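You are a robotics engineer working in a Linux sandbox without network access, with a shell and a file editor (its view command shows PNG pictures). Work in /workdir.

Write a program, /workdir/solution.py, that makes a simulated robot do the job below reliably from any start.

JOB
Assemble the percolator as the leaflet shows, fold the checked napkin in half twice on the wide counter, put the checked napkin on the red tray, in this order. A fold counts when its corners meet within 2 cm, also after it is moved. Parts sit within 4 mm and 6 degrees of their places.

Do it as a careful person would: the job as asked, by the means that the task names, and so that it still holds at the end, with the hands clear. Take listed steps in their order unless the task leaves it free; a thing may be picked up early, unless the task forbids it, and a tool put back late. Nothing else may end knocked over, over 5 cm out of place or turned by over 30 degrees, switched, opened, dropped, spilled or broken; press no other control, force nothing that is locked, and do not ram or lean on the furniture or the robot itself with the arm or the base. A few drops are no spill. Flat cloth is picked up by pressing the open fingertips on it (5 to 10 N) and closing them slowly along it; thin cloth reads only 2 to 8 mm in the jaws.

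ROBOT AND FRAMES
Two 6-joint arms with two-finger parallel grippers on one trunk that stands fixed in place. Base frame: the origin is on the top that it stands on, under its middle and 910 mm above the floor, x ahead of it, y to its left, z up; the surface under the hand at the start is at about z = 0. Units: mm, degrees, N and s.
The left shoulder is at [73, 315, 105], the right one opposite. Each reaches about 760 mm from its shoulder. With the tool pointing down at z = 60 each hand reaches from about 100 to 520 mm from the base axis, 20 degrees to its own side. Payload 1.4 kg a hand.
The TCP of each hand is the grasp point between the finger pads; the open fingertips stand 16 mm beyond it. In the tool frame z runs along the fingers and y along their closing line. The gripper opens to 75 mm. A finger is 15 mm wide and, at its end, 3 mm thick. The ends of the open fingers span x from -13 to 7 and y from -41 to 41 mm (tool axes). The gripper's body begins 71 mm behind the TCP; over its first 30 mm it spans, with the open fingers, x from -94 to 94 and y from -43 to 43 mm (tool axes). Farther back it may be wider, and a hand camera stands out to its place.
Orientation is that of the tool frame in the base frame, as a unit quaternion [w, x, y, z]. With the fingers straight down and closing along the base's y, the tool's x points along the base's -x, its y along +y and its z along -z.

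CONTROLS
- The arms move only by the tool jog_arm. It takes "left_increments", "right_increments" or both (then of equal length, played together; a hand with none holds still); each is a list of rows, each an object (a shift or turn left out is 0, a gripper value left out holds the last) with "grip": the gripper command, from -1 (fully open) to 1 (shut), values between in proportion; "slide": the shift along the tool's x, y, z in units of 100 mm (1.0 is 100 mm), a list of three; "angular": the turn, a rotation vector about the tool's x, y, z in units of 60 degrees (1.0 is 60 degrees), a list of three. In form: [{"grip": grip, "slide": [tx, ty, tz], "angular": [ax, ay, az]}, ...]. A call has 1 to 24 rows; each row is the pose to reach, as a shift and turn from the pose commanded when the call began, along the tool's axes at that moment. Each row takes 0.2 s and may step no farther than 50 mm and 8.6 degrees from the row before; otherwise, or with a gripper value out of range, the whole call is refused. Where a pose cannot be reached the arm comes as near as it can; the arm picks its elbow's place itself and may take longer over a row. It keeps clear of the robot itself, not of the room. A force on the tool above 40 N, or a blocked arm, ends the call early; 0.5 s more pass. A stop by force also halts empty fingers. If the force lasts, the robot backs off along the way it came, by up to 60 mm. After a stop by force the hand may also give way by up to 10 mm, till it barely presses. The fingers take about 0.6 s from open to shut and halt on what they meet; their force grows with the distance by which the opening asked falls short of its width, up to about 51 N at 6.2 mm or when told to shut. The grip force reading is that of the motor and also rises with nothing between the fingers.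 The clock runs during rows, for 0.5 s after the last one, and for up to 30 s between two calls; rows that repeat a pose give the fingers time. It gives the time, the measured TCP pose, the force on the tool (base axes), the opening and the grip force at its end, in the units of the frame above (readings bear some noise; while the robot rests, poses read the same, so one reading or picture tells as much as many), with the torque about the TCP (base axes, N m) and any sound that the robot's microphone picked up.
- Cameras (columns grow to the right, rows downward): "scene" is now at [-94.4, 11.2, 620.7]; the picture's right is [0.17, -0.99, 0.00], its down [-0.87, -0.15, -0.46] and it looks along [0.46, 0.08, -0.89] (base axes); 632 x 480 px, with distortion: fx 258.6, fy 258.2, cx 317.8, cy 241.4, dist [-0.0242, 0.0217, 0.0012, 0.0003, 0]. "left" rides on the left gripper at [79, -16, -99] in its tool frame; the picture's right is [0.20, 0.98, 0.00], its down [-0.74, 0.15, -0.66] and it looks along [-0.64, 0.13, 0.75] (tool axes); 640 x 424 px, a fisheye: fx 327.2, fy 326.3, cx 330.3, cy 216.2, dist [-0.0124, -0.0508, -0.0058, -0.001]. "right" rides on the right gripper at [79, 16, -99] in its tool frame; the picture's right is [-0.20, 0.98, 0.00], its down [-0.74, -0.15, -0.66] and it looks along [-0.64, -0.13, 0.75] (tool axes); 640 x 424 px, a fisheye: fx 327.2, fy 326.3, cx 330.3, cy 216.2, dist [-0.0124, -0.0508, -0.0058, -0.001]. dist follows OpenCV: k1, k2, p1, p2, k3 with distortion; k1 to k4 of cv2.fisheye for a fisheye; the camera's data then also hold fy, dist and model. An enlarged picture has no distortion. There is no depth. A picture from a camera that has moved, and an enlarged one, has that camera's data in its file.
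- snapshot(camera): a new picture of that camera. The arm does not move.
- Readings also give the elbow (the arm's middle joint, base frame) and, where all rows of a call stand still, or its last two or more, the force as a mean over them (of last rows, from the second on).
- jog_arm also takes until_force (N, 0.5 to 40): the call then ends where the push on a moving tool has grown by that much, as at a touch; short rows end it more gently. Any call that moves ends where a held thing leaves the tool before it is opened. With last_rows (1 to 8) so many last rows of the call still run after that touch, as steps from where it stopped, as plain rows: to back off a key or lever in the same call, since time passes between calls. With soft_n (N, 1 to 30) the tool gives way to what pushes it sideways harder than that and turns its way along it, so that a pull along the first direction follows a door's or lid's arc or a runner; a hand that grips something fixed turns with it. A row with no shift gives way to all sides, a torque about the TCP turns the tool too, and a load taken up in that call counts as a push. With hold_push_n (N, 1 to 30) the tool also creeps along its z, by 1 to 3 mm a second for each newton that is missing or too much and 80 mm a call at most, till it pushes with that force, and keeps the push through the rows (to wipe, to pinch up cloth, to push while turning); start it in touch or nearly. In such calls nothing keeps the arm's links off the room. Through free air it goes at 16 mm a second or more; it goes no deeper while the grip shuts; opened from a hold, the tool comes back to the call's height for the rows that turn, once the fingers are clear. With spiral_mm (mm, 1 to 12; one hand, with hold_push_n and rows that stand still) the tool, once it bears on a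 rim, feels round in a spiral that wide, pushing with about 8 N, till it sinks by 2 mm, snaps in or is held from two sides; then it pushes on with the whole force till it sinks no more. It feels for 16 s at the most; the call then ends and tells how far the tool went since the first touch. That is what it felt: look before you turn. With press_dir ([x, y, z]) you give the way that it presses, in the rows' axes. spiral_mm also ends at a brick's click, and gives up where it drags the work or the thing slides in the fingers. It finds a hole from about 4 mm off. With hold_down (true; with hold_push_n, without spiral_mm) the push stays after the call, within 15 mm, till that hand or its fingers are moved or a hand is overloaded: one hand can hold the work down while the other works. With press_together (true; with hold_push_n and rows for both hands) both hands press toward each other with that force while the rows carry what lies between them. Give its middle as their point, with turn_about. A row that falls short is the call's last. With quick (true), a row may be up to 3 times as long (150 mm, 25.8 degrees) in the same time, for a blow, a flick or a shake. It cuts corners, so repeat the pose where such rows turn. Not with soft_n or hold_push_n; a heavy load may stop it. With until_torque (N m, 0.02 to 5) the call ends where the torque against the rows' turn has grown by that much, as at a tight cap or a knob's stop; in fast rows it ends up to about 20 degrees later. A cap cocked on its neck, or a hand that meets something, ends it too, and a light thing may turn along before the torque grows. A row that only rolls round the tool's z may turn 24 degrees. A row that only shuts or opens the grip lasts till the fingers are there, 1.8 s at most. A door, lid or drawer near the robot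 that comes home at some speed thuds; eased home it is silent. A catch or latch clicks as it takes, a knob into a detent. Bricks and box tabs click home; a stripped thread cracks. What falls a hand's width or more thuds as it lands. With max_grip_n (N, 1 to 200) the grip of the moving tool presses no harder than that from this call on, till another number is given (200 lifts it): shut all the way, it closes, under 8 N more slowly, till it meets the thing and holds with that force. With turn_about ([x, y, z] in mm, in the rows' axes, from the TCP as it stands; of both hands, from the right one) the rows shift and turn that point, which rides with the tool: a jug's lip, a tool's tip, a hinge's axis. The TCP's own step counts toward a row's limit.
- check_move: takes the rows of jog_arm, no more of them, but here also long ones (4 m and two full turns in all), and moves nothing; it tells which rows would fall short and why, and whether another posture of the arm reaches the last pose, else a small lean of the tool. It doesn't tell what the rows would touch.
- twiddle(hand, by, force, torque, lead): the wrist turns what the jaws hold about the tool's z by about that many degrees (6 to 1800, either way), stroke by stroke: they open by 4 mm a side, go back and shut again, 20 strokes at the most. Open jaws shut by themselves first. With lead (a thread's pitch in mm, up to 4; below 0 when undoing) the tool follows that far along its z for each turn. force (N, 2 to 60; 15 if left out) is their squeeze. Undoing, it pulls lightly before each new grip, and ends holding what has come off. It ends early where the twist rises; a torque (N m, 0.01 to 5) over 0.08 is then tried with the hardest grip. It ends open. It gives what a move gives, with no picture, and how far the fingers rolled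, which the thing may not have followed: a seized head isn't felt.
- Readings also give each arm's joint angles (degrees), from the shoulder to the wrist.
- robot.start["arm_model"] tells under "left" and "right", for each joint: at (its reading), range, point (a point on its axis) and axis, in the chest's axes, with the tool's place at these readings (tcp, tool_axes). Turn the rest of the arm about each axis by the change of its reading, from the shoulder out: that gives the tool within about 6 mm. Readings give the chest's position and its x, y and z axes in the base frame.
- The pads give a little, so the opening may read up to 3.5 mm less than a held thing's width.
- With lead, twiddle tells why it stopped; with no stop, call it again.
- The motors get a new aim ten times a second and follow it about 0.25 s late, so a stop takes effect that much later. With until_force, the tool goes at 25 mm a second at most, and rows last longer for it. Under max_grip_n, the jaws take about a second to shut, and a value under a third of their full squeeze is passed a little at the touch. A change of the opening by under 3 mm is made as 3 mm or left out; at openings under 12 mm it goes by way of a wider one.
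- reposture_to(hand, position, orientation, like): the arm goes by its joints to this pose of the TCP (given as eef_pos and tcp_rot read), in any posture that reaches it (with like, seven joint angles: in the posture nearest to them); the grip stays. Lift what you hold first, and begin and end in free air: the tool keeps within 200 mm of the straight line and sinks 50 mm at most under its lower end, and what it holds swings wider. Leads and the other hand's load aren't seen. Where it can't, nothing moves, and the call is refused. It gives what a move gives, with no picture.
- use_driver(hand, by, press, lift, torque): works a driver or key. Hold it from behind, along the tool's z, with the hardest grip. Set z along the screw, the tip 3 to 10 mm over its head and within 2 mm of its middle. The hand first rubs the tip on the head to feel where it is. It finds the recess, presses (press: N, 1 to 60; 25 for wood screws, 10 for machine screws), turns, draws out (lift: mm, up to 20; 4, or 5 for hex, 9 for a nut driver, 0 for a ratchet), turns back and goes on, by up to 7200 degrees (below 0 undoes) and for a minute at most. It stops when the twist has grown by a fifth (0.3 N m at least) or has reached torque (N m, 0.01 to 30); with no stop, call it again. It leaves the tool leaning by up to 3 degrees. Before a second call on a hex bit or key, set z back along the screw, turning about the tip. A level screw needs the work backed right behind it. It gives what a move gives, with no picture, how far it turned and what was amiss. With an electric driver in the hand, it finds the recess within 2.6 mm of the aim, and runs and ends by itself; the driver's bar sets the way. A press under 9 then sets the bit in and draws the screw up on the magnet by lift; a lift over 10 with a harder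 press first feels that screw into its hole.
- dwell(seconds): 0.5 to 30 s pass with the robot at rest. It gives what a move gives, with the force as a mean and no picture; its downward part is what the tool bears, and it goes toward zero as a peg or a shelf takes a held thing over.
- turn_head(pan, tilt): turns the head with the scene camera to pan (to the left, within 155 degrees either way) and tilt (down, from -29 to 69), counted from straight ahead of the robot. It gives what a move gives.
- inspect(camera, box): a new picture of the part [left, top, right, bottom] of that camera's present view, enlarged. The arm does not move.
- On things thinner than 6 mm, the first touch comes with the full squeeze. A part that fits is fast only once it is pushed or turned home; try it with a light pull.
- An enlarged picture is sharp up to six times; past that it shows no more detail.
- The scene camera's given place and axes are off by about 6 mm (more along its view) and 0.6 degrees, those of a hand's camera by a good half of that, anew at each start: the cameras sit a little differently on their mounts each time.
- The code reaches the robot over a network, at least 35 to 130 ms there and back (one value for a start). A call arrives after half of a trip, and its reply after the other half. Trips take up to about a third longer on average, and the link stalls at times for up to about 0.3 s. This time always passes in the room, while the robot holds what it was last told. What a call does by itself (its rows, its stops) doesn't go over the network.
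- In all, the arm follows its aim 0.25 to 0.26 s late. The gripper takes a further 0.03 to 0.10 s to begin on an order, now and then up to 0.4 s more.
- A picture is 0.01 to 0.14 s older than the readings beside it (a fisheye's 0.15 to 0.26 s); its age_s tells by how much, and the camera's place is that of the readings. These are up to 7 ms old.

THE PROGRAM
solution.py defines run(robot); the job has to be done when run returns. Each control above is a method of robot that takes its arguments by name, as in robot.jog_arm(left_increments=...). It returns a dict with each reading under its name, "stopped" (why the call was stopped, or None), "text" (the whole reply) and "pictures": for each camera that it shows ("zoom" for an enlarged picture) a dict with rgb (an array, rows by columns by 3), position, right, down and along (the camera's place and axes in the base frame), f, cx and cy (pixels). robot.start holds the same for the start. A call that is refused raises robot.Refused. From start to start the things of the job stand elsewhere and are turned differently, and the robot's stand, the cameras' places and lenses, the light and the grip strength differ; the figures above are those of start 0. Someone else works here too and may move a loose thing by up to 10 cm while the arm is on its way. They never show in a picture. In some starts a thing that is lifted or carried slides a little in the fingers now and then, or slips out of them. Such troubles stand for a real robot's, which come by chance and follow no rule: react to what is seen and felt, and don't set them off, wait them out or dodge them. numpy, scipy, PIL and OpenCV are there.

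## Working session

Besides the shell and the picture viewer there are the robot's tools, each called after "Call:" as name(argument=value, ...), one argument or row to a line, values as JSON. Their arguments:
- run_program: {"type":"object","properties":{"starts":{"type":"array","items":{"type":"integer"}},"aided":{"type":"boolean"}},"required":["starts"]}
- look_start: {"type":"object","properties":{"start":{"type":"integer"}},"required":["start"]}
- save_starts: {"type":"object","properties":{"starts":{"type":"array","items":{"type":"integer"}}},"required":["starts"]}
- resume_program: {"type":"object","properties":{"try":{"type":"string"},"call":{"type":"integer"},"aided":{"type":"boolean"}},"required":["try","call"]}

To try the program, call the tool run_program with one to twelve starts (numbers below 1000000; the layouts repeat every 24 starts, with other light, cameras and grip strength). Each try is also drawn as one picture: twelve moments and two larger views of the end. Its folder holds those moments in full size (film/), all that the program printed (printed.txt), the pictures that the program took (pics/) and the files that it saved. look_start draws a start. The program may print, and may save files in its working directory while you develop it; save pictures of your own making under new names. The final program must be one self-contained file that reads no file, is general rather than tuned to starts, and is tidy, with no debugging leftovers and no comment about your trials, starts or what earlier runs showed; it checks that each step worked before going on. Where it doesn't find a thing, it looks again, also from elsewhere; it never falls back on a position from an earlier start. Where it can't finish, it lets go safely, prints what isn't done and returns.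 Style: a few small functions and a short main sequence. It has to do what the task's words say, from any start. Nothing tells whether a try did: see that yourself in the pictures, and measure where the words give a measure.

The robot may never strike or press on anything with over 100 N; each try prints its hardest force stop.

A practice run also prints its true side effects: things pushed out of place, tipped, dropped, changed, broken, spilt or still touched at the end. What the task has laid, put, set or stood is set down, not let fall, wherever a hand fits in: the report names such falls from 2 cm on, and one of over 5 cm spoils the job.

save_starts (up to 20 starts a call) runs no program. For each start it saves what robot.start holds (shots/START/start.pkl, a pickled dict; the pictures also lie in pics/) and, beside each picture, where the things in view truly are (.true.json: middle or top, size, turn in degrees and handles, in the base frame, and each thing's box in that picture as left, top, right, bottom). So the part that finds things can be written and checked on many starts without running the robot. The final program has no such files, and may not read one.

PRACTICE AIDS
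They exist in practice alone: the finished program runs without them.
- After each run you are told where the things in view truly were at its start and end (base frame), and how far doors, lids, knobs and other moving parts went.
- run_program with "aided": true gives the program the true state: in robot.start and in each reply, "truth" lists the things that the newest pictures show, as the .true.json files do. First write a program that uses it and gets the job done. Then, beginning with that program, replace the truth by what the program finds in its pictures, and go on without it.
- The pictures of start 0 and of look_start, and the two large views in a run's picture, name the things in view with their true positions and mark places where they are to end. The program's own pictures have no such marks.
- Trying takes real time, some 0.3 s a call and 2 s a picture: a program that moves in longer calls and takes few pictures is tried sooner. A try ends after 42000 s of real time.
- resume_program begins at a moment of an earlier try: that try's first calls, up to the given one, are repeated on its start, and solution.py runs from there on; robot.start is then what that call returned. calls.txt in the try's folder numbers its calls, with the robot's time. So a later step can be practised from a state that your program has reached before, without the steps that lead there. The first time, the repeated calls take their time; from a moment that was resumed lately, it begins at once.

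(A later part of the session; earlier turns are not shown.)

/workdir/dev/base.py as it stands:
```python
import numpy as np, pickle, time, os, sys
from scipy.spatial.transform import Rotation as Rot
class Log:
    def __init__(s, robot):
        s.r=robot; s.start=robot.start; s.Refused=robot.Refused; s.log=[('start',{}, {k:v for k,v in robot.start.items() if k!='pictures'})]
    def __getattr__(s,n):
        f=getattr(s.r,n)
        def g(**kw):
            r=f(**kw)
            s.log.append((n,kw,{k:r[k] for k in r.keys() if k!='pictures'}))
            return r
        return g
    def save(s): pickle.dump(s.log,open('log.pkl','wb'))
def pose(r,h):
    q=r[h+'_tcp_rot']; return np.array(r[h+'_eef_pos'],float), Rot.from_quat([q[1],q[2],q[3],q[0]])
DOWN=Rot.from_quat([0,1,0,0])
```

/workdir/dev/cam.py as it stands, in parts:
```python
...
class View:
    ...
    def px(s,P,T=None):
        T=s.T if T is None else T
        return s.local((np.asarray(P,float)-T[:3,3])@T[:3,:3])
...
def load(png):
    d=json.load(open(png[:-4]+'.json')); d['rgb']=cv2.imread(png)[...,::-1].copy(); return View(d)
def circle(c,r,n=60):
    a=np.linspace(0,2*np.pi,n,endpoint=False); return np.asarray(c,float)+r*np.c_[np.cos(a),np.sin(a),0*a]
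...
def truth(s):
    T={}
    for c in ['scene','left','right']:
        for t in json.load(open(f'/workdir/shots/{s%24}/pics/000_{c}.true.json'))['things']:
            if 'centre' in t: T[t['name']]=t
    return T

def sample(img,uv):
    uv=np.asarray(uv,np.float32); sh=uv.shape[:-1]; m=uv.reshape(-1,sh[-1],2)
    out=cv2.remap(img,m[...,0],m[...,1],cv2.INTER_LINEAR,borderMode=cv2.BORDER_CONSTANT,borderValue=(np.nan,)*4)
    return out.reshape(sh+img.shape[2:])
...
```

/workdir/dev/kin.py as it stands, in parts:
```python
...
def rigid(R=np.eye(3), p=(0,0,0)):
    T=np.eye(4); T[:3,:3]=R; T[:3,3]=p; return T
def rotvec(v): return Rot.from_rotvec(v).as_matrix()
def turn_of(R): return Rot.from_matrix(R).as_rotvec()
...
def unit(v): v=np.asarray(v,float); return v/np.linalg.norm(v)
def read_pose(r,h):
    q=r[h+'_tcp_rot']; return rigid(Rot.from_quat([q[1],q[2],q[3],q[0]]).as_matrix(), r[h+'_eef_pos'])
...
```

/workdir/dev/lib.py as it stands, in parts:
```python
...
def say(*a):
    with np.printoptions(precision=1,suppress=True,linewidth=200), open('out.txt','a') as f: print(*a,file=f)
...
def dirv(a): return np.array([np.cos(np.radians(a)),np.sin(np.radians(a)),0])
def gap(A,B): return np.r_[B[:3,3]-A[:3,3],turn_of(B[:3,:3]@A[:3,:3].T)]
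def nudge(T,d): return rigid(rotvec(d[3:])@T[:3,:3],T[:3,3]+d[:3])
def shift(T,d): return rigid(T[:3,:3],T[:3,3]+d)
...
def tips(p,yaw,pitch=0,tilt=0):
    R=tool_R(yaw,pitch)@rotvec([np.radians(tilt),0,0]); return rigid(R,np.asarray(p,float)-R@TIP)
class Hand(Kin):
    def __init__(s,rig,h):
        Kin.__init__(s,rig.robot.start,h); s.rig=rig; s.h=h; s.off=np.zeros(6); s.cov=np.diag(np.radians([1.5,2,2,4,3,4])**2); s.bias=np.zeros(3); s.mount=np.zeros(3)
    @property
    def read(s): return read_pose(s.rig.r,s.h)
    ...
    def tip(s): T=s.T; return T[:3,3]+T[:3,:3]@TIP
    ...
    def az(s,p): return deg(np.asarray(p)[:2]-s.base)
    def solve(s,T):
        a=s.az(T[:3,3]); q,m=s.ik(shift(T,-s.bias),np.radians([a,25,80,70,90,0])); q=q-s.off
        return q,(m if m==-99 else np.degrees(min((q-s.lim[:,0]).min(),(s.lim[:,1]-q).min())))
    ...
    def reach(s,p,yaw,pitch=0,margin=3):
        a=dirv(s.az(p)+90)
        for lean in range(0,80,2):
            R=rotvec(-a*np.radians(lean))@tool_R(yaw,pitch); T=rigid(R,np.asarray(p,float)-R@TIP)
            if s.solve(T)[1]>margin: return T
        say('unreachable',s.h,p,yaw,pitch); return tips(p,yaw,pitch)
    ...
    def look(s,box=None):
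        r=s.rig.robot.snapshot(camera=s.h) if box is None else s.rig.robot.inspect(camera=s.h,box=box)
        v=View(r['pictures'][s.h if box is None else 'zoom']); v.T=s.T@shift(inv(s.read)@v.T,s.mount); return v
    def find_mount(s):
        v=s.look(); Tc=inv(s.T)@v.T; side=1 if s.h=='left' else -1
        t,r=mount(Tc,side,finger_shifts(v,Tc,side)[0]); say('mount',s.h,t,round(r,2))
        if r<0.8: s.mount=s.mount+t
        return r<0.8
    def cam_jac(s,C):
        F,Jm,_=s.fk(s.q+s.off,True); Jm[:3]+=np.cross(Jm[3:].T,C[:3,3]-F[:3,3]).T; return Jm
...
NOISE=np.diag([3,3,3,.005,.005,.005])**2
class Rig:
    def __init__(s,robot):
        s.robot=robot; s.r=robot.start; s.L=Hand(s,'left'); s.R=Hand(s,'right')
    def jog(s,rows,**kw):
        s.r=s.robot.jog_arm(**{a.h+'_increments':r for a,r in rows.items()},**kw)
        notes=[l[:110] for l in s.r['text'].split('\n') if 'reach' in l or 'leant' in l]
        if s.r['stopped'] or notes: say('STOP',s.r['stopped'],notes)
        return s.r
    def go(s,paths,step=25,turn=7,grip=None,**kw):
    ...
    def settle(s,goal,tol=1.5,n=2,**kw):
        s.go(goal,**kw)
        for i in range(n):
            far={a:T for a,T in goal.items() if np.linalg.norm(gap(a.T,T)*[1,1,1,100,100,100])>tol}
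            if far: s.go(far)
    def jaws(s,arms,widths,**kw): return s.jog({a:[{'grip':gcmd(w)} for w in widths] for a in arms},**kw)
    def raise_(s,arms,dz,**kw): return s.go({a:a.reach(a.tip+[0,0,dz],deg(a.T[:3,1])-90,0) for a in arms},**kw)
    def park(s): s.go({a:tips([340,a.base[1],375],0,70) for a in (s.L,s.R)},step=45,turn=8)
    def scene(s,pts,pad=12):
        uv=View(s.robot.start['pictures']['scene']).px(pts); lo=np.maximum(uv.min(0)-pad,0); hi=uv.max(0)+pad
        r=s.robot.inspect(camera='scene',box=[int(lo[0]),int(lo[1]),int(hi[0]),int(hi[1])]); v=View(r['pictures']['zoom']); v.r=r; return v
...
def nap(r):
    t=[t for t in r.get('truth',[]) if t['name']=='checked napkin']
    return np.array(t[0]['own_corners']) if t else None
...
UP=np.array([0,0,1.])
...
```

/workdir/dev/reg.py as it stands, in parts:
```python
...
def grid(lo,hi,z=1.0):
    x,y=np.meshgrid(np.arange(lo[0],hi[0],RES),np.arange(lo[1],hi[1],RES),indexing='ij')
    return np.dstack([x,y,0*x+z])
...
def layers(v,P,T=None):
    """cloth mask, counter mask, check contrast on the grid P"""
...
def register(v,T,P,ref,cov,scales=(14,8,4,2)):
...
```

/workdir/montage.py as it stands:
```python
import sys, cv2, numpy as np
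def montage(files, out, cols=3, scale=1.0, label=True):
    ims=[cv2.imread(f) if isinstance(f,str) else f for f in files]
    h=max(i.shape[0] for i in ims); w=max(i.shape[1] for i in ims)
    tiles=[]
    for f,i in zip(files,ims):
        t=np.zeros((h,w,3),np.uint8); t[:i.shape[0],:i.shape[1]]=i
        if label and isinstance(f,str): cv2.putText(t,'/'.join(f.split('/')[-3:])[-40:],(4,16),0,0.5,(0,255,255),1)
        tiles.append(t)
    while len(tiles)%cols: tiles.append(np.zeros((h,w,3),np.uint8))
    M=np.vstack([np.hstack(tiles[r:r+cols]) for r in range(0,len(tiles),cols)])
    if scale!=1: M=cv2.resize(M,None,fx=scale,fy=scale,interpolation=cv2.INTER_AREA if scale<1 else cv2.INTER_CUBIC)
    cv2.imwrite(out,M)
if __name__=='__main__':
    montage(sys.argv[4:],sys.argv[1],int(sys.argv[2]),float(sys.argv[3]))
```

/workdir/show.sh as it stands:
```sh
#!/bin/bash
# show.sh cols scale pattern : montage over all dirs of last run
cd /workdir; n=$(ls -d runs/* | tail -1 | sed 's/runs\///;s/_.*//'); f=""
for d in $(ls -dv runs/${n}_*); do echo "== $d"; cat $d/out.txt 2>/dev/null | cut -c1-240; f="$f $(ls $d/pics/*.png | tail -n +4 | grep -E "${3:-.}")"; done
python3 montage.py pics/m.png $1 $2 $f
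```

```bash
cd /workdir
cat > solution.py <<'E'
import sys,pickle; sys.path.insert(0,'/workdir/dev')
from base import Log
from lib import *
def run(robot):
    robot=Log(robot); G=Rig(robot); L,R=G.L,G.R
    G.raise_([L],80); G.park()
    cam=View(robot.start['pictures']['scene']).T[:3,3]
    p=np.array([380,20,380.]); y=unit(p-cam); z=unit(np.cross(y,UP)); 
    for name,Rm in (('side',np.c_[np.cross(y,z),y,z]),('face',np.c_[y,np.cross(z,y),z]),('face2',np.c_[-y,np.cross(z,-y),z]),('side2',np.c_[np.cross(-y,z),-y,z])):
        T=rigid(Rm,p); q,m=L.solve(T); say(name,np.degrees(q),m)
        if m<2: continue
        G.go({L:T},grip=15,step=45,turn=8.5)
        pts=np.array([[a,b,c,1] for a in (-110,110) for b in (-60,60) for c in (25,-150)])@T.T
        G.scene(pts[:,:3]); say(L.read.round(2).tolist())
    robot.save()
E
```

```text
(no output)
```

Call:
run_program(
  starts=[4],
  aided=true,
)

```text
start 4: the program ran to its end; ended at 7 s after 4 calls; force stops 0; side effects: none; picture: runs/019_start4/film.png
truly, at the start (base frame, mm): percolator middle [410.0, 139.0, 58.0], turned -155.0 degrees; pump stem middle [406.0, 322.0, 56.0], turned -88.0 degrees; coil spring middle [348.0, 385.0, 12.0], turned -88.0 degrees; coffee strainer middle [408.0, 449.0, 22.0], turned -88.0 degrees; spreader disc middle [276.0, 445.0, 10.0], turned -88.0 degrees; percolator lid middle [288.0, 321.0, 24.0], turned -88.0 degrees; checked napkin middle [375.0, -202.0, 0.0], its own corners [[186.0, -38.0, 1.0], [214.0, -380.0, 1.0], [555.0, -359.0, 1.0], [527.0, -17.0, 1.0]], 100% lying open; wide counter top [400.0, 20.0, 0.0], turned -90.0 degrees; red tray top [344.0, 381.0, 4.0], turned -88.0 degrees; red tray middle [344.0, 381.0, 6.0], turned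 -88.0 degrees; microwave door middle [481.0, -543.0, 144.0], turned to 0.0 degrees (shut 0.0, open 100.0); orange t-shirt middle [195.0, 744.0, 2.0], its own corners (two of the hem, then the upper outer ends) [[362.0, 975.0, 2.0], [29.0, 975.0, 2.0], [-57.0, 629.0, 3.0], [447.0, 629.0, 3.0]], the middle of its top edge [195.0, 541.0, 2.0], 100% lying open; microwave time dial middle [236.0, -518.0, 149.0], turned to 0.0 degrees (shut 0.0, open 330.0); microwave stop button middle [258.0, -527.0, 47.0], slid to -0.0 (shut 0.0, open 2.0); microwave start button middle [214.0, -527.0, 47.0], slid to -0.0 (shut 0.0, open 2.0); microwave turntable middle [472.0, -713.0, 49.0], turned to 0.0 degrees (shut 0.0, open 90.0)
truly, at the end (base frame, mm): percolator middle [410.0, 139.0, 58.0], turned -155.0 degrees; pump stem middle [406.0, 322.0, 56.0], turned -88.0 degrees; coil spring middle [348.0, 385.0, 12.0], turned -88.0 degrees; coffee strainer middle [408.0, 449.0, 22.0], turned -88.0 degrees; spreader disc middle [276.0, 445.0, 10.0], turned -88.0 degrees; percolator lid middle [288.0, 321.0, 24.0], turned -88.0 degrees; checked napkin middle [375.0, -202.0, 0.0], its own corners [[186.0, -38.0, 1.0], [214.0, -380.0, 1.0], [555.0, -359.0, 1.0], [527.0, -17.0, 1.0]], 100% lying open; wide counter top [400.0, 20.0, 0.0], turned -90.0 degrees; red tray top [344.0, 381.0, 4.0], turned -88.0 degrees; microwave time dial middle [236.0, -518.0, 149.0], turned to 0.0 degrees (shut 0.0, open 330.0); microwave door middle [481.0, -543.0, 144.0], turned to 0.0 degrees (shut 0.0, open 100.0); microwave stop button middle [258.0, -527.0, 47.0], slid to -0.0 (shut 0.0, open 2.0); microwave start button middle [214.0, -527.0, 47.0], slid to -0.0 (shut 0.0, open 2.0)
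truly, parts that move: microwave door turns from 0 (shut) to 100 (open) degrees: 0 at the start, 0 to 0 on the way, 0 at the end; microwave time dial turns from 0 (shut) to 330 (open) degrees: 0 at the start, 0 to 0 on the way, 0 at the end; microwave stop button slides from 0 (shut) to 2 (open) mm: -0 at the start, -0 to -0 on the way, -0 at the end; microwave start button slides from 0 (shut) to 2 (open) mm: -0 at the start, -0 to -0 on the way, -0 at the end; microwave turntable turns from 0 (shut) to 90 (open) degrees: 0 at the start, 0 to 0 on the way, 0 at the end
```

```bash
cd /workdir && ./show.sh 2 1
```

```text
== runs/019_start4
side [18.7  2.6 89.5 -2.2 20.5 26.6] 18.471252971199082
[[-0.44, 0.9, 0.04, 381.5], [-0.02, 0.04, -1.0, 22.0], [-0.9, -0.44, 0.0, 381.9], [0.0, 0.0, 0.0, 1.0]]
face [ 22.6  23.7  68.  178.4 -24.4 116.6] -90.35422847537428
face2 [ 17.6   5.6  99.9 -15.5  19.4 116.6] 1.3910534315529064
side2 [ 21.2  -6.1 116.  -19.9  23.  206.6] -88.60648705331792
```

View /workdir/pics/m.png

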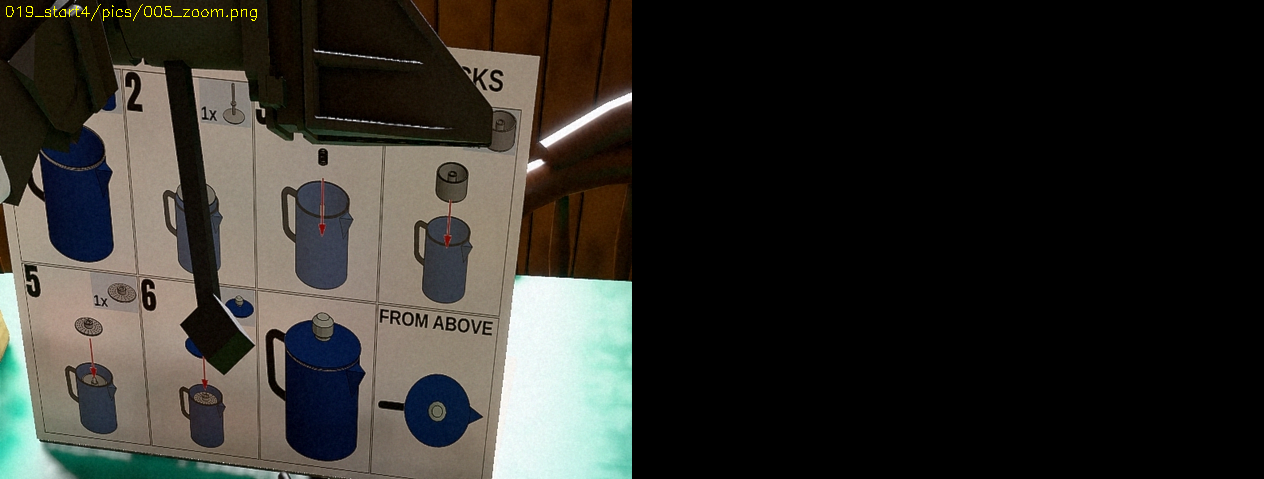

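```bash
cd /workdir/dev && cat > t5.py <<'E'
from lib import *
import pickle
v=load('/workdir/runs/019_start4/pics/005_zoom.png'); lg=pickle.load(open('/workdir/runs/019_start4/log.pkl','rb')); T=read_pose(lg[-2][2],'left')
for n,uv,y in [('tip+x',(491,145),-8),('tip-x',(492,111),-8),('slope',(440,45),-8),('slope',(402,0),-8),('flat',(305,138),-8),('rail',(268,133),-20),('rail',(250,60),0),('bracket',(178,62),16),('cam',(180,323),-16),('cam',(221,375),-16),('cam',(254,346),-16),('cam',(215,295),-16)]:
    d=v.ray(np.array(uv,float))@T[:3,:3]; o=(v.T[:3,3]-T[:3,3])@T[:3,:3]; print(n,(o+d*(y-o[1])/d[1]).round(1))
E
python3 t5.py; cd ..; python3 montage.py pics/m.png 2 1.3 runs/006_start1/pics/061_zoom.png runs/006_start1/pics/063_zoom.png; ls runs/019_start4/film | head -20
```

```text
tip+x [ 4.8 -8.   1.7]
tip-x [-7.  -8.   1.6]
slope [-28.4  -8.  -21.3]
slope [-42.2  -8.  -37.2]
flat [  3.5  -8.  -80.9]
rail [  1.9 -20.  -95. ]
rail [ -22.8    0.  -104. ]
bracket [ -22.4   16.  -139.5]
cam [  75.6  -16.  -146. ]
cam [  98.  -16. -129.]
cam [  84.8  -16.  -111. ]
cam [  63.5  -16.  -127.3]
00_0s.png
01_0s.png
02_0s.png
03_7s.png
04_7s.png
05_7s.png
06_7s.png
07_7s.png
08_7s.png
09_7s.png
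10_7s.png
11_7s.png
```

View /workdir/runs/019_start4/film.png

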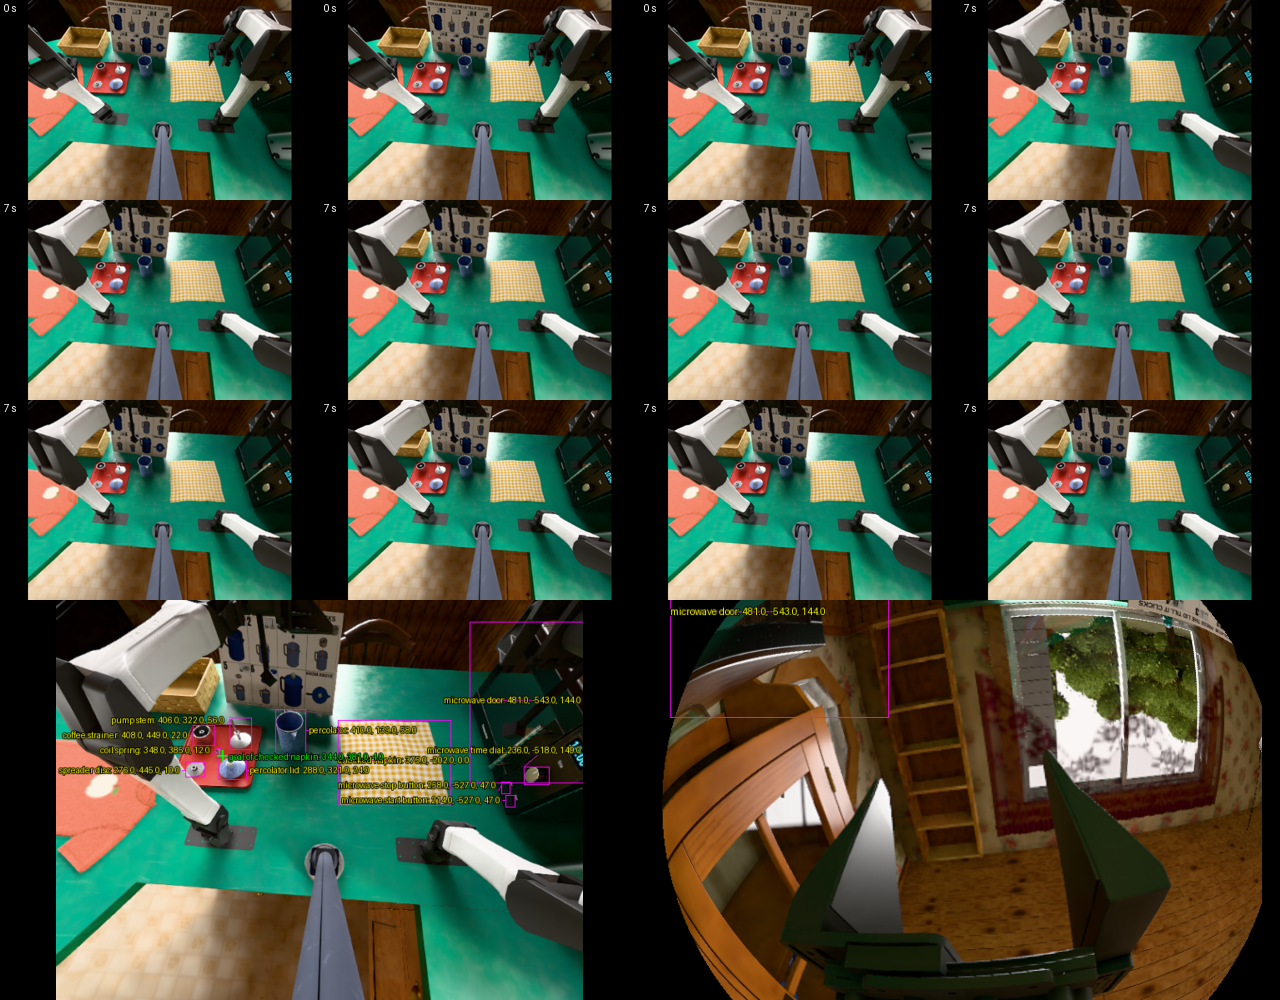

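```bash
cd /workdir
cat > dev/parts.py <<'E'
from cam import *
UP=np.array([0,0,1.])
# visible circles of each part: (radius, height over its foot, weight)
RINGS={'pot':[(42,114,1),(39.5,115,1)],
 'stem':[(37,2,2),(2.9,104,.3)],
 'spring':[(7.3,15,1),(7.3,8,.5),(7.3,1,.5)],
 'strainer':[(29,36,1),(26.2,36,1),(7.6,34,.5),(4.7,34,.5)],
 'disc':[(30,2,2),(8.8,12,.5),(5.1,12,.5)],
 'lid':[(43,6,2),(11.5,31,.5)]}
def plane(lo,hi,z,res):
    x,y=np.meshgrid(np.arange(lo[0],hi[0],res),np.arange(lo[1],hi[1],res),indexing='ij'); return np.dstack([x,y,0*x+z])
def ortho(v,P):
    im=sample(v.rgb.astype(np.float32),v.px(P)); d=P-v.T[:3,3]; n=np.linalg.norm(d,axis=-1)
    im[(-d[...,2]<0.25*n)|(d@v.T[:3,2]<0.45*n)]=np.nan; return im
def ring_map(im,r,res):
    g=cv2.GaussianBlur(np.sqrt(im),(0,0),0.8); gx,gy=np.nan_to_num(np.gradient(g,axis=(0,1)))
    a=np.sum(gx*gx-gy*gy,-1); b=np.sum(2*gx*gy,-1); m=np.sum(gx*gx+gy*gy,-1)+0.25
    n=int(r/res)+3; x,y=np.mgrid[-n:n+1,-n:n+1]; k=np.exp(-0.5*((np.hypot(x,y)-r/res)/0.7)**2); k/=k.sum(); t=2*np.arctan2(y,x)
    return sum(cv2.filter2D((f/m).astype(np.float32),-1,(k*w).astype(np.float32),borderType=cv2.BORDER_CONSTANT) for f,w in ((a,np.cos(t)),(b,np.sin(t))))
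def seek(v,name,centre,span,foot,res=1.0):
    lo=np.array(centre[:2])-span-45; hi=lo+2*span+90; score=0
    for r,z,w in RINGS[name]:
        P=plane(lo,hi,foot+z,res); m=ring_map(ortho(v,P),r,res)
        if z>60 and name!='pot': m=cv2.dilate(m,np.ones((7,7)))
        score=score+w*m
    score/=sum(w for r,z,w in RINGS[name]); return score,P
if __name__=='__main__':
    import glob,sys
    np.set_printoptions(precision=2,suppress=True,linewidth=200)
    N={'pot':'percolator','stem':'pump stem','spring':'coil spring','strainer':'coffee strainer','disc':'spreader disc','lid':'percolator lid'}
    for s in (2,6,10,14):
        T=truth(s)
        for f in ('005_zoom','010_left','012_left','017_left'):
            fs=sorted(glob.glob(f'/workdir/runs/007_start{s}/pics/*.png'))[3:]; v=load(fs[{'005_zoom':1,'010_left':3,'012_left':4,'017_left':6}[f]]); out=[]
            for n in N:
                if n=='pot' and f=='005_zoom': v0=v; v=load(fs[2])
                c=np.array(T[N[n]]['centre']); sc,P=seek(v,n,c,110,0 if n=='pot' else 4)
                if n=='pot' and f=='005_zoom': v=v0
                d=np.linalg.norm(P[...,:2]-c[:2],axis=-1); a=np.where(d<25,sc,-1); i=np.unravel_index(a.argmax(),a.shape); far=np.linalg.norm(P[...,:2]-P[i][:2],axis=-1)>12
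                out.append(f'{n} {a.max():.2f}/{sc[far].max():.2f}')
            print(s,f,*out)
E
cd dev && time python3 parts.py
```

```text
2 005_zoom pot 0.86/0.26 stem 0.80/0.36 spring 0.41/0.50 strainer 0.91/0.52 disc 0.81/0.60 lid 0.80/0.37
2 010_left pot 0.42/0.27 stem 0.47/0.27 spring 0.24/0.44 strainer 0.58/0.27 disc 0.09/0.38 lid 0.40/0.33
2 012_left pot 0.44/0.32 stem 0.70/0.34 spring 0.40/0.30 strainer 0.26/0.39 disc 0.44/0.24 lid 0.50/0.31
2 017_left pot 0.28/0.23 stem 0.72/0.32 spring 0.53/0.51 strainer 0.86/0.44 disc 0.25/0.45 lid 0.40/0.27
6 005_zoom pot 0.76/0.38 stem 0.76/0.33 spring 0.31/0.47 strainer 0.90/0.54 disc 0.82/0.58 lid 0.86/0.39
6 010_left pot 0.42/0.22 stem 0.56/0.47 spring 0.34/0.65 strainer 0.92/0.57 disc 0.71/0.65 lid 0.40/0.32
6 012_left pot 0.23/0.27 stem 0.69/0.42 spring 0.44/0.70 strainer 0.88/0.34 disc 0.40/0.72 lid 0.56/0.32
6 017_left pot 0.57/0.26 stem 0.09/0.70 spring 0.43/0.67 strainer 0.85/0.46 disc 0.72/0.73 lid 0.49/0.30
10 005_zoom pot 0.60/0.30 stem 0.69/0.25 spring 0.34/0.49 strainer 0.82/0.47 disc 0.69/0.65 lid 0.32/0.33
10 010_left pot 0.43/0.33 stem 0.70/0.34 spring 0.26/0.56 strainer 0.83/0.44 disc 0.42/0.55 lid 0.58/0.24
10 012_left pot 0.52/0.26 stem 0.80/0.33 spring 0.28/0.59 strainer 0.70/0.49 disc 0.63/0.45 lid 0.64/0.25
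10 017_left pot 0.39/0.30 stem 0.56/0.38 spring 0.53/0.60 strainer 0.91/0.45 disc 0.70/0.50 lid 0.87/0.27
14 005_zoom pot 0.89/0.23 stem 0.77/0.35 spring 0.33/0.53 strainer 0.92/0.28 disc 0.76/0.43 lid 0.66/0.43
14 010_left pot 0.40/0.38 stem 0.49/0.36 spring 0.27/0.67 strainer 0.88/0.44 disc 0.75/0.70 lid 0.50/0.30
14 012_left pot 0.43/0.30 stem 0.52/0.42 spring 0.38/0.82 strainer 0.91/0.46 disc 0.82/0.79 lid 0.53/0.33
14 017_left pot 0.17/0.21 stem 0.61/0.32 spring 0.47/0.44 strainer 0.14/0.51 disc 0.80/0.24 lid 0.65/0.32
real	0m8.830s
user	0m8.353s
sys	0m0.619s
```

```bash
cd /workdir && python3 montage.py pics/m.png 4 0.62 $(for s in 2 6 10 14; do ls runs/007_start$s/pics/*zoom.png | head -1; done) $(for s in 2 6 10 14; do ls runs/007_start$s/pics/*zoom.png | tail -1; done)
```

```text
(no output)
```

View /workdir/pics/m.png

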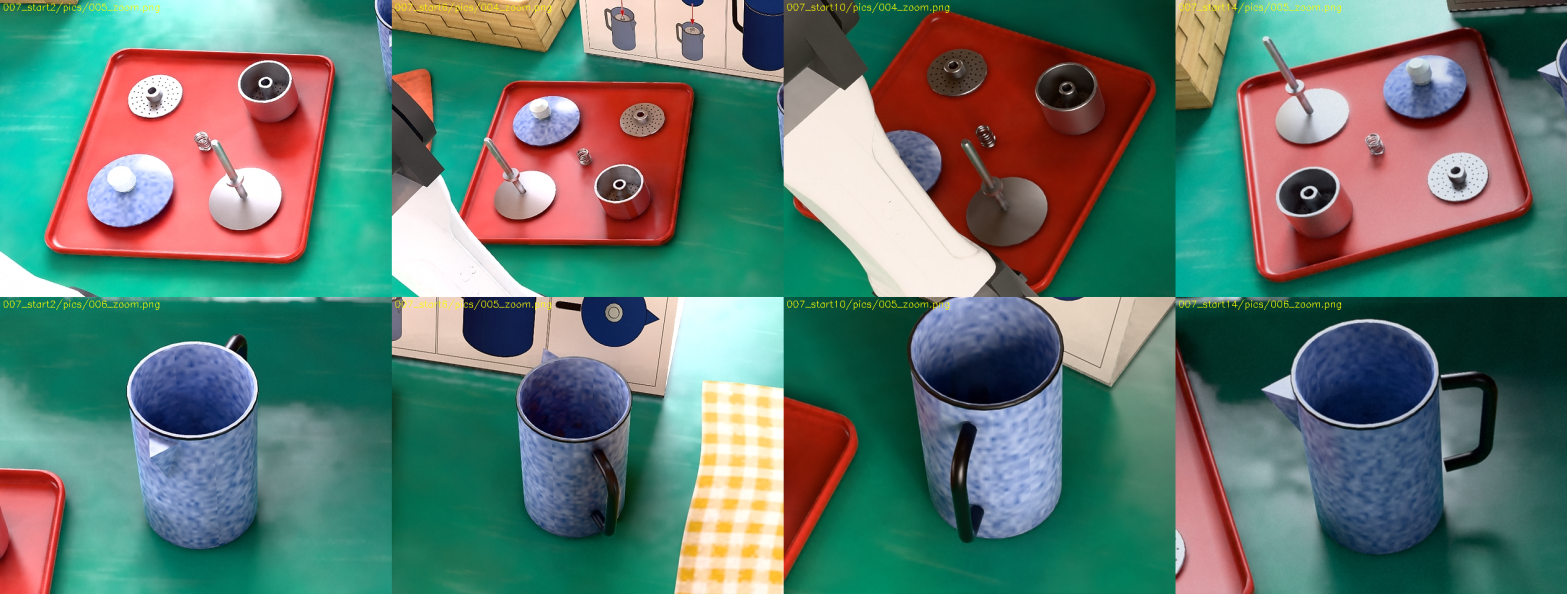

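```bash
cd /workdir && python3 - <<'E'
s=open('dev/lib.py').read()
a=s.index('    def cam_jac'); b=s.index('class Rig')
s=s[:a]+'''    def jac(s,p):
        F,Jm,_=s.fk(s.q+s.off,True); Jm[:3]+=np.cross(Jm[3:].T,p-F[:3,3]).T; return np.c_[Jm,np.eye(6,3)]
    def cam_cov(s,C):
        Jm=s.jac(C[:3,3]); return Jm@(s.cov+DRIFT)@Jm.T+np.diag([1,1,1,.005,.005,.005])**2
    def learn(s,p,e,sig):
        H=s.jac(p); s.cov=s.cov+DRIFT; K=s.cov@H.T@np.linalg.inv(H@s.cov@H.T+np.diag(sig)**2)
        d=K@e; s.off=s.off+d[:6]; s.bias=s.bias+d[6:]; s.cov=s.cov-K@H@s.cov
    def calibrate(s,P,ref):
        v=s.look(); T,H,cc,n=register(v,v.T,P,ref,s.cam_cov(v.T))
        say('cal',s.h,gap(v.T,T)*[1,1,1,57,57,57],round(cc,2),n)
        if cc>0.75: s.learn(v.T[:3,3],gap(v.T,T),[.5,.5,.5,.005,.005,.005])
        return cc>0.75
    def zoom(s,pts):
        v=View(s.rig.robot.start['pictures'][s.h]); C=s.T@shift(inv(read_pose(s.rig.robot.start,s.h))@v.T,s.mount)
        uv=v.px(pts,C); lo=np.clip(uv.min(0),0,[560,340]); hi=np.clip(uv.max(0),lo+60,[640,424])
        return s.look([int(lo[0]),int(lo[1]),int(hi[0]),int(hi[1])])
DRIFT=np.diag(np.r_[np.full(6,np.radians(0.15)),2,2,2]**2)
'''+s[b:]
s=s.replace("s.cov=np.diag(np.radians([1.5,2,2,4,3,4])**2)","s.cov=np.diag(np.r_[np.radians([1.5,2,2,4,3,4]),2,2,2]**2)")
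open('dev/lib.py','w').write(s)
E
cat > dev/asm.py <<'E'
from lib import *
from parts import RINGS,plane,ortho,ring_map,seek
NAMES={'pot':'percolator','stem':'pump stem','spring':'coil spring','strainer':'coffee strainer','disc':'spreader disc','lid':'percolator lid'}
# radius, height, grip height, grip width, entry height, seat height
PART={'pot':(42,115,0,0,0,0),'stem':(37,104,82,8,115,3),'spring':(7.5,16,6,15,107,58),'strainer':(29,36,25,16,107,60),'disc':(30,12,5,18,107,96),'lid':(43,39,22,24,115,109)}
MAIN={'pot':[(42,114),(39.5,115)],'stem':[(37,2)],'strainer':[(29,36),(26.2,36)],'disc':[(30,2)],'lid':[(43,6)]}
def tr(r,name):
    t=[t for t in r.get('truth',[]) if t['name']==NAMES[name] and 'centre' in t]
    if not t: return None
    t=t[0]; c=np.array(t['centre'],float); c[2]=t['foot_top_z'][0]
    return np.r_[c+(12.5*dirv(t['yaw']) if name=='pot' else 0),t['tilt']]
def spring_map(v,centre,span,foot,res):
    P=plane(np.array(centre[:2])-span-25,np.array(centre[:2])+span+25,foot+8,res)
    g=cv2.GaussianBlur(np.sqrt(ortho(v,P)),(0,0),0.7); m=np.sum(np.nan_to_num(np.gradient(g,axis=(0,1)))**2,axis=(0,-1)); m=np.sqrt(m/(m+0.5))
    d=np.r_[centre[:2],foot+8]-v.T[:3,3]; s=d[:2]/d[2]*7; n=int(26/res); xy=np.dstack(np.mgrid[-n:n+1,-n:n+1])*res
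    dist=np.linalg.norm(xy-np.clip(xy@s/(s@s),-1,1)[...,None]*s,axis=-1); a=dist<7.7; b=(dist<13)&~a
    return cv2.filter2D(m.astype(np.float32),-1,(a/a.sum()-b/b.sum()).astype(np.float32)),P
def find(v,name,centre,span,foot,res=1.0,avoid=()):
    sc,P=spring_map(v,centre,span,foot,res) if name=='spring' else seek(v,name,centre,span,foot,res)
    sc[np.abs(P[...,:2]-centre[:2]).max(-1)>span]=-1
    for c,r in avoid: sc[np.linalg.norm(P[...,:2]-c[:2],axis=-1)<r]=-1
    i=np.unravel_index(sc.argmax(),sc.shape); return np.r_[P[i][:2],foot],sc[i]
def behind_fingers(h,v,P):
    Ti=inv(h.T); o=Ti[:3,:3]@v.T[:3,3]+Ti[:3,3]; Q=P@Ti[:3,:3].T+Ti[:3,3]; X=o+(Q-o)*((6-o[0])/(Q[:,:1]-o[0]))
    d=19-X[:,2]; y=np.abs(X[:,1])-h.width/2
    return (Q[:,0]<6)&(d>0)&(y>-2-0.3*d)&(y<6+0.45*d)
def behind(v,P,T,r,h):
    o=v.T[:3,3]; hid=np.zeros(len(P),bool)
    for z in np.linspace(0,h,5):
        c=T[:3,3]+T[:3,2]*z; t=(c[2]-o[2])/(P[:,2]-o[2]); hid|=(t<1)&(np.linalg.norm(o+(P-o)*t[:,None]-c,axis=1)<r+2)
    return hid
def fit_part(h,v,name,T,sig,ws=(2.5,1.2,.7,.5),held=None,tag=None):
    img=cv2.GaussianBlur(np.sqrt(v.rgb.astype(np.float32)),(0,0),0.8); mm=v.f[0]/np.linalg.norm(T[:3,3]+UP*MAIN[name][0][1]-v.T[:3,3])
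    top=T[:3,3]+T[:3,2]*MAIN[name][0][1]
    def pose(x): R=rotvec([x[3],x[4],0]); return rigid(R@T[:3,:3],top+x[:3]+R@(T[:3,3]-top))
    def pts(x,r,z): M=pose(x); return circle([0,0,z],r,90)@M[:3,:3].T+M[:3,3]
    keep=[]
    for r,z in MAIN[name]:
        P=pts(np.zeros(5),r,z); k=~behind_fingers(h,v,P)
        if held is not None: k&=~behind(v,P,*held)
        keep.append(k)
    dbg=v.rgb[...,::-1].copy()
    x,res=fit(v,lambda x:[(v.px(pts(x,r,z)),img,0,k) for (r,z),k in zip(MAIN[name],keep)],np.zeros(5),sig,[w*mm for w in ws],dbg)
    if tag: cv2.imwrite(tag+'.jpg',dbg)
    return pose(x),x,np.sum(np.abs(res)<0.4*mm)/max(1,np.sum(keep))
COUNT=[0]
def tag(n): COUNT[0]+=1; return f'f{COUNT[0]:02d}_{n}'
def box_of(name,p,m):
    r,hh=PART[name][:2]; return np.vstack([circle(p+UP*z,r+m,12) for z in ((hh,) if name=='pot' else (0,hh))])
def sight(h,name,p,span=15,held=None):
    v=h.zoom(box_of(name,p,span)); c,score=(p,1) if span<6 else find(v,name,p,span,p[2],0.5 if name=='spring' else 1)
    if name=='spring': say(' sight',name,c-p,round(score,2)); return c,v
    T,x,q=fit_part(h,v,name,rigid(p=c),[3,3,3,.01,.01],held=held,tag=tag(name))
    top=c+UP*MAIN[name][0][1]+x[:3]; T0=h.T
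    h.learn(top,np.r_[0,0,-x[2:],0],[50,50,.7,.03,.03,1]); D=h.T@inv(T0); v.T=D@v.T
    new=np.r_[(D@np.r_[top,1])[:2],p[2]]; say(' sight',name,new-p,round(score,2),'dz,tilt',x[2:]*[1,57,57],round(q,2)); return new,v
SPHERES=np.array([[-15,25,-25,25],[-15,-25,-25,25],[-25,30,-85,30],[-25,-30,-85,30],[-44,0,-125,42],[80,0,-114,32],[30,0,-120,15]])
def clearance(h,T,posts):
    q,m=h.solve(T)
    if m<2: return -100+m
    C=SPHERES[:,:3]@T[:3,:3].T+T[:3,3]; r=SPHERES[:,3]; P=h.fk(q,True)[2]; out=[]
    for c,R,top in posts+[(h.base,58,150)]:
        out.append(np.hypot(np.maximum(np.linalg.norm(C[:,:2]-c[:2],axis=1)-R,0),np.maximum(C[:,2]-top,0))-r)
    a,b=P[1],P[2]; out.append(np.linalg.norm(C-a-np.clip((C-a)@(b-a)/np.sum((b-a)**2),0,1)[:,None]*(b-a),axis=1)-r-36)
    return np.min(out)
def line(A,B,step=20):
    d=gap(A,B); n=int(np.linalg.norm(d[:3])/step)+1; return [nudge(A,d*(i+1)/n) for i in range(n)]
def swing(h,B):
    A=h.T; pol=lambda T:np.array([h.az(T[:3,3]),np.linalg.norm(T[:2,3]-h.base),T[2,3]]); a,b=pol(A),pol(B)
    Z=lambda t:rotvec(UP*np.radians(t)); RA=Z(-a[0])@A[:3,:3]; w=turn_of(Z(-b[0])@B[:3,:3]@RA.T); out=[]
    for f in np.linspace(0,1,5)[1:]:
        t,r,z=a+(b-a)*f; out.append(rigid(Z(t)@rotvec(w*f)@RA,np.r_[h.base,z]+r*dirv(t)))
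    return out
def pick(G,name,p,pot):
    L=G.L; R,H,gz,gw,entry,seat=PART[name]; over=np.r_[pot[:2],125+gz]
    lean=next(l for l in range(18,45) if L.solve(tips(over,L.az(pot),l))[1]>4)
    def poses(p,yaw): return [tips(p+UP*(H+25)-dirv(yaw)*(25 if name=='stem' else 10),yaw,lean),tips(p+UP*gz,yaw,lean),tips(np.r_[p[:2],125+gz],yaw,lean)]
    cand=[(min(12,*[clearance(L,T,[(pot,48,118)]) for T in poses(p,L.az(p)+d)])-abs(d)*.03,L.az(p)+d) for d in range(-120,121,15)]
    c,yaw=max(cand); say(name,'lean',lean,'roll',round(yaw-L.az(p)),'clear',round(c))
    A=poses(p,yaw)[0]; G.go({L:swing(L,shift(A,UP*45))+[A]},step=40,turn=8,grip=50)
    p,v=sight(L,name,p,20)
    w={'stem':50,'spring':40,'strainer':26,'disc':40,'lid':50}[name]
    B=poses(p,yaw)[1]; G.go({L:shift(B,UP*min(H-gz+8,20))},grip=w); p,v=sight(L,name,p,8)
    G.settle({L:poses(p,yaw)[1]},1.0); Tp=rigid(rotvec(UP*np.radians(yaw)),p); hold=inv(L.T)@Tp; say(' tip err',L.tip-p-UP*gz)
    hold[1,3]=0; G.jaws([L],[0,0]); say(' width',L.width)
    G.go({L:line(L.T,poses(p,yaw)[2],40)})
    return hold
def in_hand(L,v,name,hold):
    if name=='spring': return hold
    T,x,q=fit_part(L,v,name,L.T@hold,[1.5,1.5,1.5,.015,.015],tag=tag('held'+name)); say('  held',x*[1,1,1,57,57],round(q,2)); return inv(L.T)@T
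def place(G,name,hold,pot):
    L=G.L; R,H,gz,gw,entry,seat=PART[name]; Z=rotvec(UP*np.radians(L.az(pot)))
    goal=lambda z:rigid(Z,np.r_[pot[:2],z])@inv(hold)
    G.go({L:swing(L,goal(125))})
    for z in (125,entry+7,entry+3,entry+3,entry+3):
        if z<125: G.go({L:goal(z)})
        pot,v=sight(L,'pot',pot,15 if z==125 else 5,held=(L.T@hold,R,H if name!='stem' else 2)); hold=in_hand(L,v,name,hold)
        e=(L.T@hold)[:3,3]-pot; r=G.robot.log[-1][2]; a,b=tr(r,name),tr(r,'pot')
        say('  err',e,'true',None if a is None or b is None else a-b)
        if z==entry+3 and np.hypot(*e[:2])<0.8: break
    r=G.go({L:line(L.T,goal(seat+1),10)},step=10); say('  down',(L.T@hold)[:3,3]-pot,np.array(r['left_force']))
    if name!='spring':
        r=G.jog({L:[{}]*8},hold_push_n=28 if name=='lid' else 3,press_dir=(L.T[:3,:3].T@-UP).tolist()); say('  pressed',(L.T@hold)[:3,3]-pot,np.array(r['left_force']),r.get('sound'))
    r=G.robot.snapshot(camera='left'); say('  before',tr(r,name))
    G.jaws([L],[gw+9]*2); G.go({L:line(L.T,shift(L.T,UP*(140-L.tip[2]+(30 if name=='lid' else 0))))})
    G.jaws([L],[75]); L.zoom(box_of('pot',pot,10)); r=G.robot.log[-1][2]; say('  after',tr(r,name),tr(r,'pot'))
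    return pot
E
cat > solution.py <<'E'
import sys,pickle; sys.path.insert(0,'/workdir/dev')
from base import Log
from asm import *
def run(robot):
    robot=Log(robot); G=Rig(robot); L,R=G.L,G.R; C=nap(robot.start)
    try:
        G.raise_([L],80); G.park()
        box=np.array([[130,40,0],[130,-450,0],[560,-450,0],[560,40,0]])
        P=grid((80,-460),(640,80)); z=G.scene(box); ref=layers(z,P)
        v=G.scene(np.array([[x,y,z] for x in (230,510) for y in (-30,260) for z in (0,115)]),2); pot,sc=find(v,'pot',np.array([370,115]),140,0); say('pot',pot,sc,tr(v.r,'pot'))
        G.go({L:L.reach([280,60,300],-40,30)},step=40)
        G.go({L:L.reach([300,-60,170],-40,10)},step=40); L.find_mount(); L.calibrate(P,ref); L.calibrate(P,ref)
        G.go({L:L.reach([280,60,300],-40,30)},step=40)
        for name in ('stem','spring','strainer','disc','lid'):
            G.go({L:tips([340,300,375],0,70)},step=45,turn=8)
            v=G.scene(np.array([[x,y,z] for x in (130,580) for y in (130,590) for z in (0,20)]),2); mid=np.array([355,360])
            avoid=[(find(v,n,mid,220,4)[0],PART[n][0]+18) for n in ('strainer','lid','disc')[:2]] if name=='spring' else []
            if name=='spring': avoid.append((find(v,'disc',mid,220,4,avoid=avoid)[0],45))
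            p,sc=find(v,name,mid,220,4,avoid=avoid); say(name,p,sc,tr(v.r,name))
            hold=pick(G,name,p,pot); pot=place(G,name,hold,pot)
    finally: robot.save()
E
```

```text
(no output)
```

Call:
run_program(
  starts=[4],
  aided=true,
)

```text
start 4: the program ran to its end; ended at 142 s after 143 calls; force stops 0; side effects: none; picture: runs/020_start4/film.png
truly, at the start (base frame, mm): percolator middle [410.0, 139.0, 58.0], turned -155.0 degrees; pump stem middle [406.0, 322.0, 56.0], turned -88.0 degrees; coil spring middle [348.0, 385.0, 12.0], turned -88.0 degrees; coffee strainer middle [408.0, 449.0, 22.0], turned -88.0 degrees; spreader disc middle [276.0, 445.0, 10.0], turned -88.0 degrees; percolator lid middle [288.0, 321.0, 24.0], turned -88.0 degrees; checked napkin middle [375.0, -202.0, 0.0], its own corners [[186.0, -38.0, 1.0], [214.0, -380.0, 1.0], [555.0, -359.0, 1.0], [527.0, -17.0, 1.0]], 100% lying open; wide counter top [400.0, 20.0, 0.0], turned -90.0 degrees; red tray top [344.0, 381.0, 4.0], turned -88.0 degrees; red tray middle [344.0, 381.0, 6.0], turned -88.0 degrees; microwave door middle [481.0, -543.0, 144.0], turned to 0.0 degrees (shut 0.0, open 100.0); orange t-shirt middle [195.0, 744.0, 2.0], its own corners (two of the hem, then the upper outer ends) [[362.0, 975.0, 2.0], [29.0, 975.0, 2.0], [-57.0, 629.0, 3.0], [447.0, 629.0, 3.0]], the middle of its top edge [195.0, 541.0, 2.0], 100% lying open; microwave time dial middle [236.0, -518.0, 149.0], turned to 0.0 degrees (shut 0.0, open 330.0); microwave stop button middle [258.0, -527.0, 47.0], slid to -0.0 (shut 0.0, open 2.0); microwave start button middle [214.0, -527.0, 47.0], slid to -0.0 (shut 0.0, open 2.0); microwave turntable middle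 [472.0, -713.0, 49.0], turned to 0.0 degrees (shut 0.0, open 90.0)
truly, at the end (base frame, mm): percolator middle [491.0, 103.0, 37.0], turned -113.0 degrees; coil spring middle [416.0, 136.0, 8.0], turned -141.0 degrees; coffee strainer middle [385.0, 100.0, 18.0], turned -128.0 degrees; spreader disc middle [360.0, 48.0, 6.0], turned -159.0 degrees; percolator lid middle [426.0, 165.0, 45.0], turned -131.0 degrees; checked napkin middle [375.0, -202.0, 0.0], its own corners [[186.0, -38.0, 1.0], [214.0, -380.0, 1.0], [555.0, -359.0, 1.0], [527.0, -17.0, 1.0]], 100% lying open; wide counter top [400.0, 20.0, 0.0], turned -90.0 degrees; red tray top [344.0, 381.0, 4.0], turned -88.0 degrees; percolator leaflet middle [671.0, 206.0, 133.0], turned -95.0 degrees; red tray middle [344.0, 381.0, 6.0], turned -88.0 degrees; microwave time dial middle [236.0, -518.0, 149.0], turned to 0.0 degrees (shut 0.0, open 330.0); microwave door middle [481.0, -543.0, 144.0], turned to 0.0 degrees (shut 0.0, open 100.0); microwave stop button middle [258.0, -527.0, 47.0], slid to -0.0 (shut 0.0, open 2.0); microwave start button middle [214.0, -527.0, 47.0], slid to -0.0 (shut 0.0, open 2.0)
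truly, parts that move: microwave door turns from 0 (shut) to 100 (open) degrees: 0 at the start, 0 to 0 on the way, 0 at the end; microwave time dial turns from 0 (shut) to 330 (open) degrees: 0 at the start, 0 to 0 on the way, 0 at the end; microwave stop button slides from 0 (shut) to 2 (open) mm: -0 at the start, -0 to -0 on the way, -0 at the end; microwave start button slides from 0 (shut) to 2 (open) mm: -0 at the start, -0 to -0 on the way, -0 at the end; microwave turntable turns from 0 (shut) to 90 (open) degrees: 0 at the start, 0 to 0 on the way, 0 at the end
```

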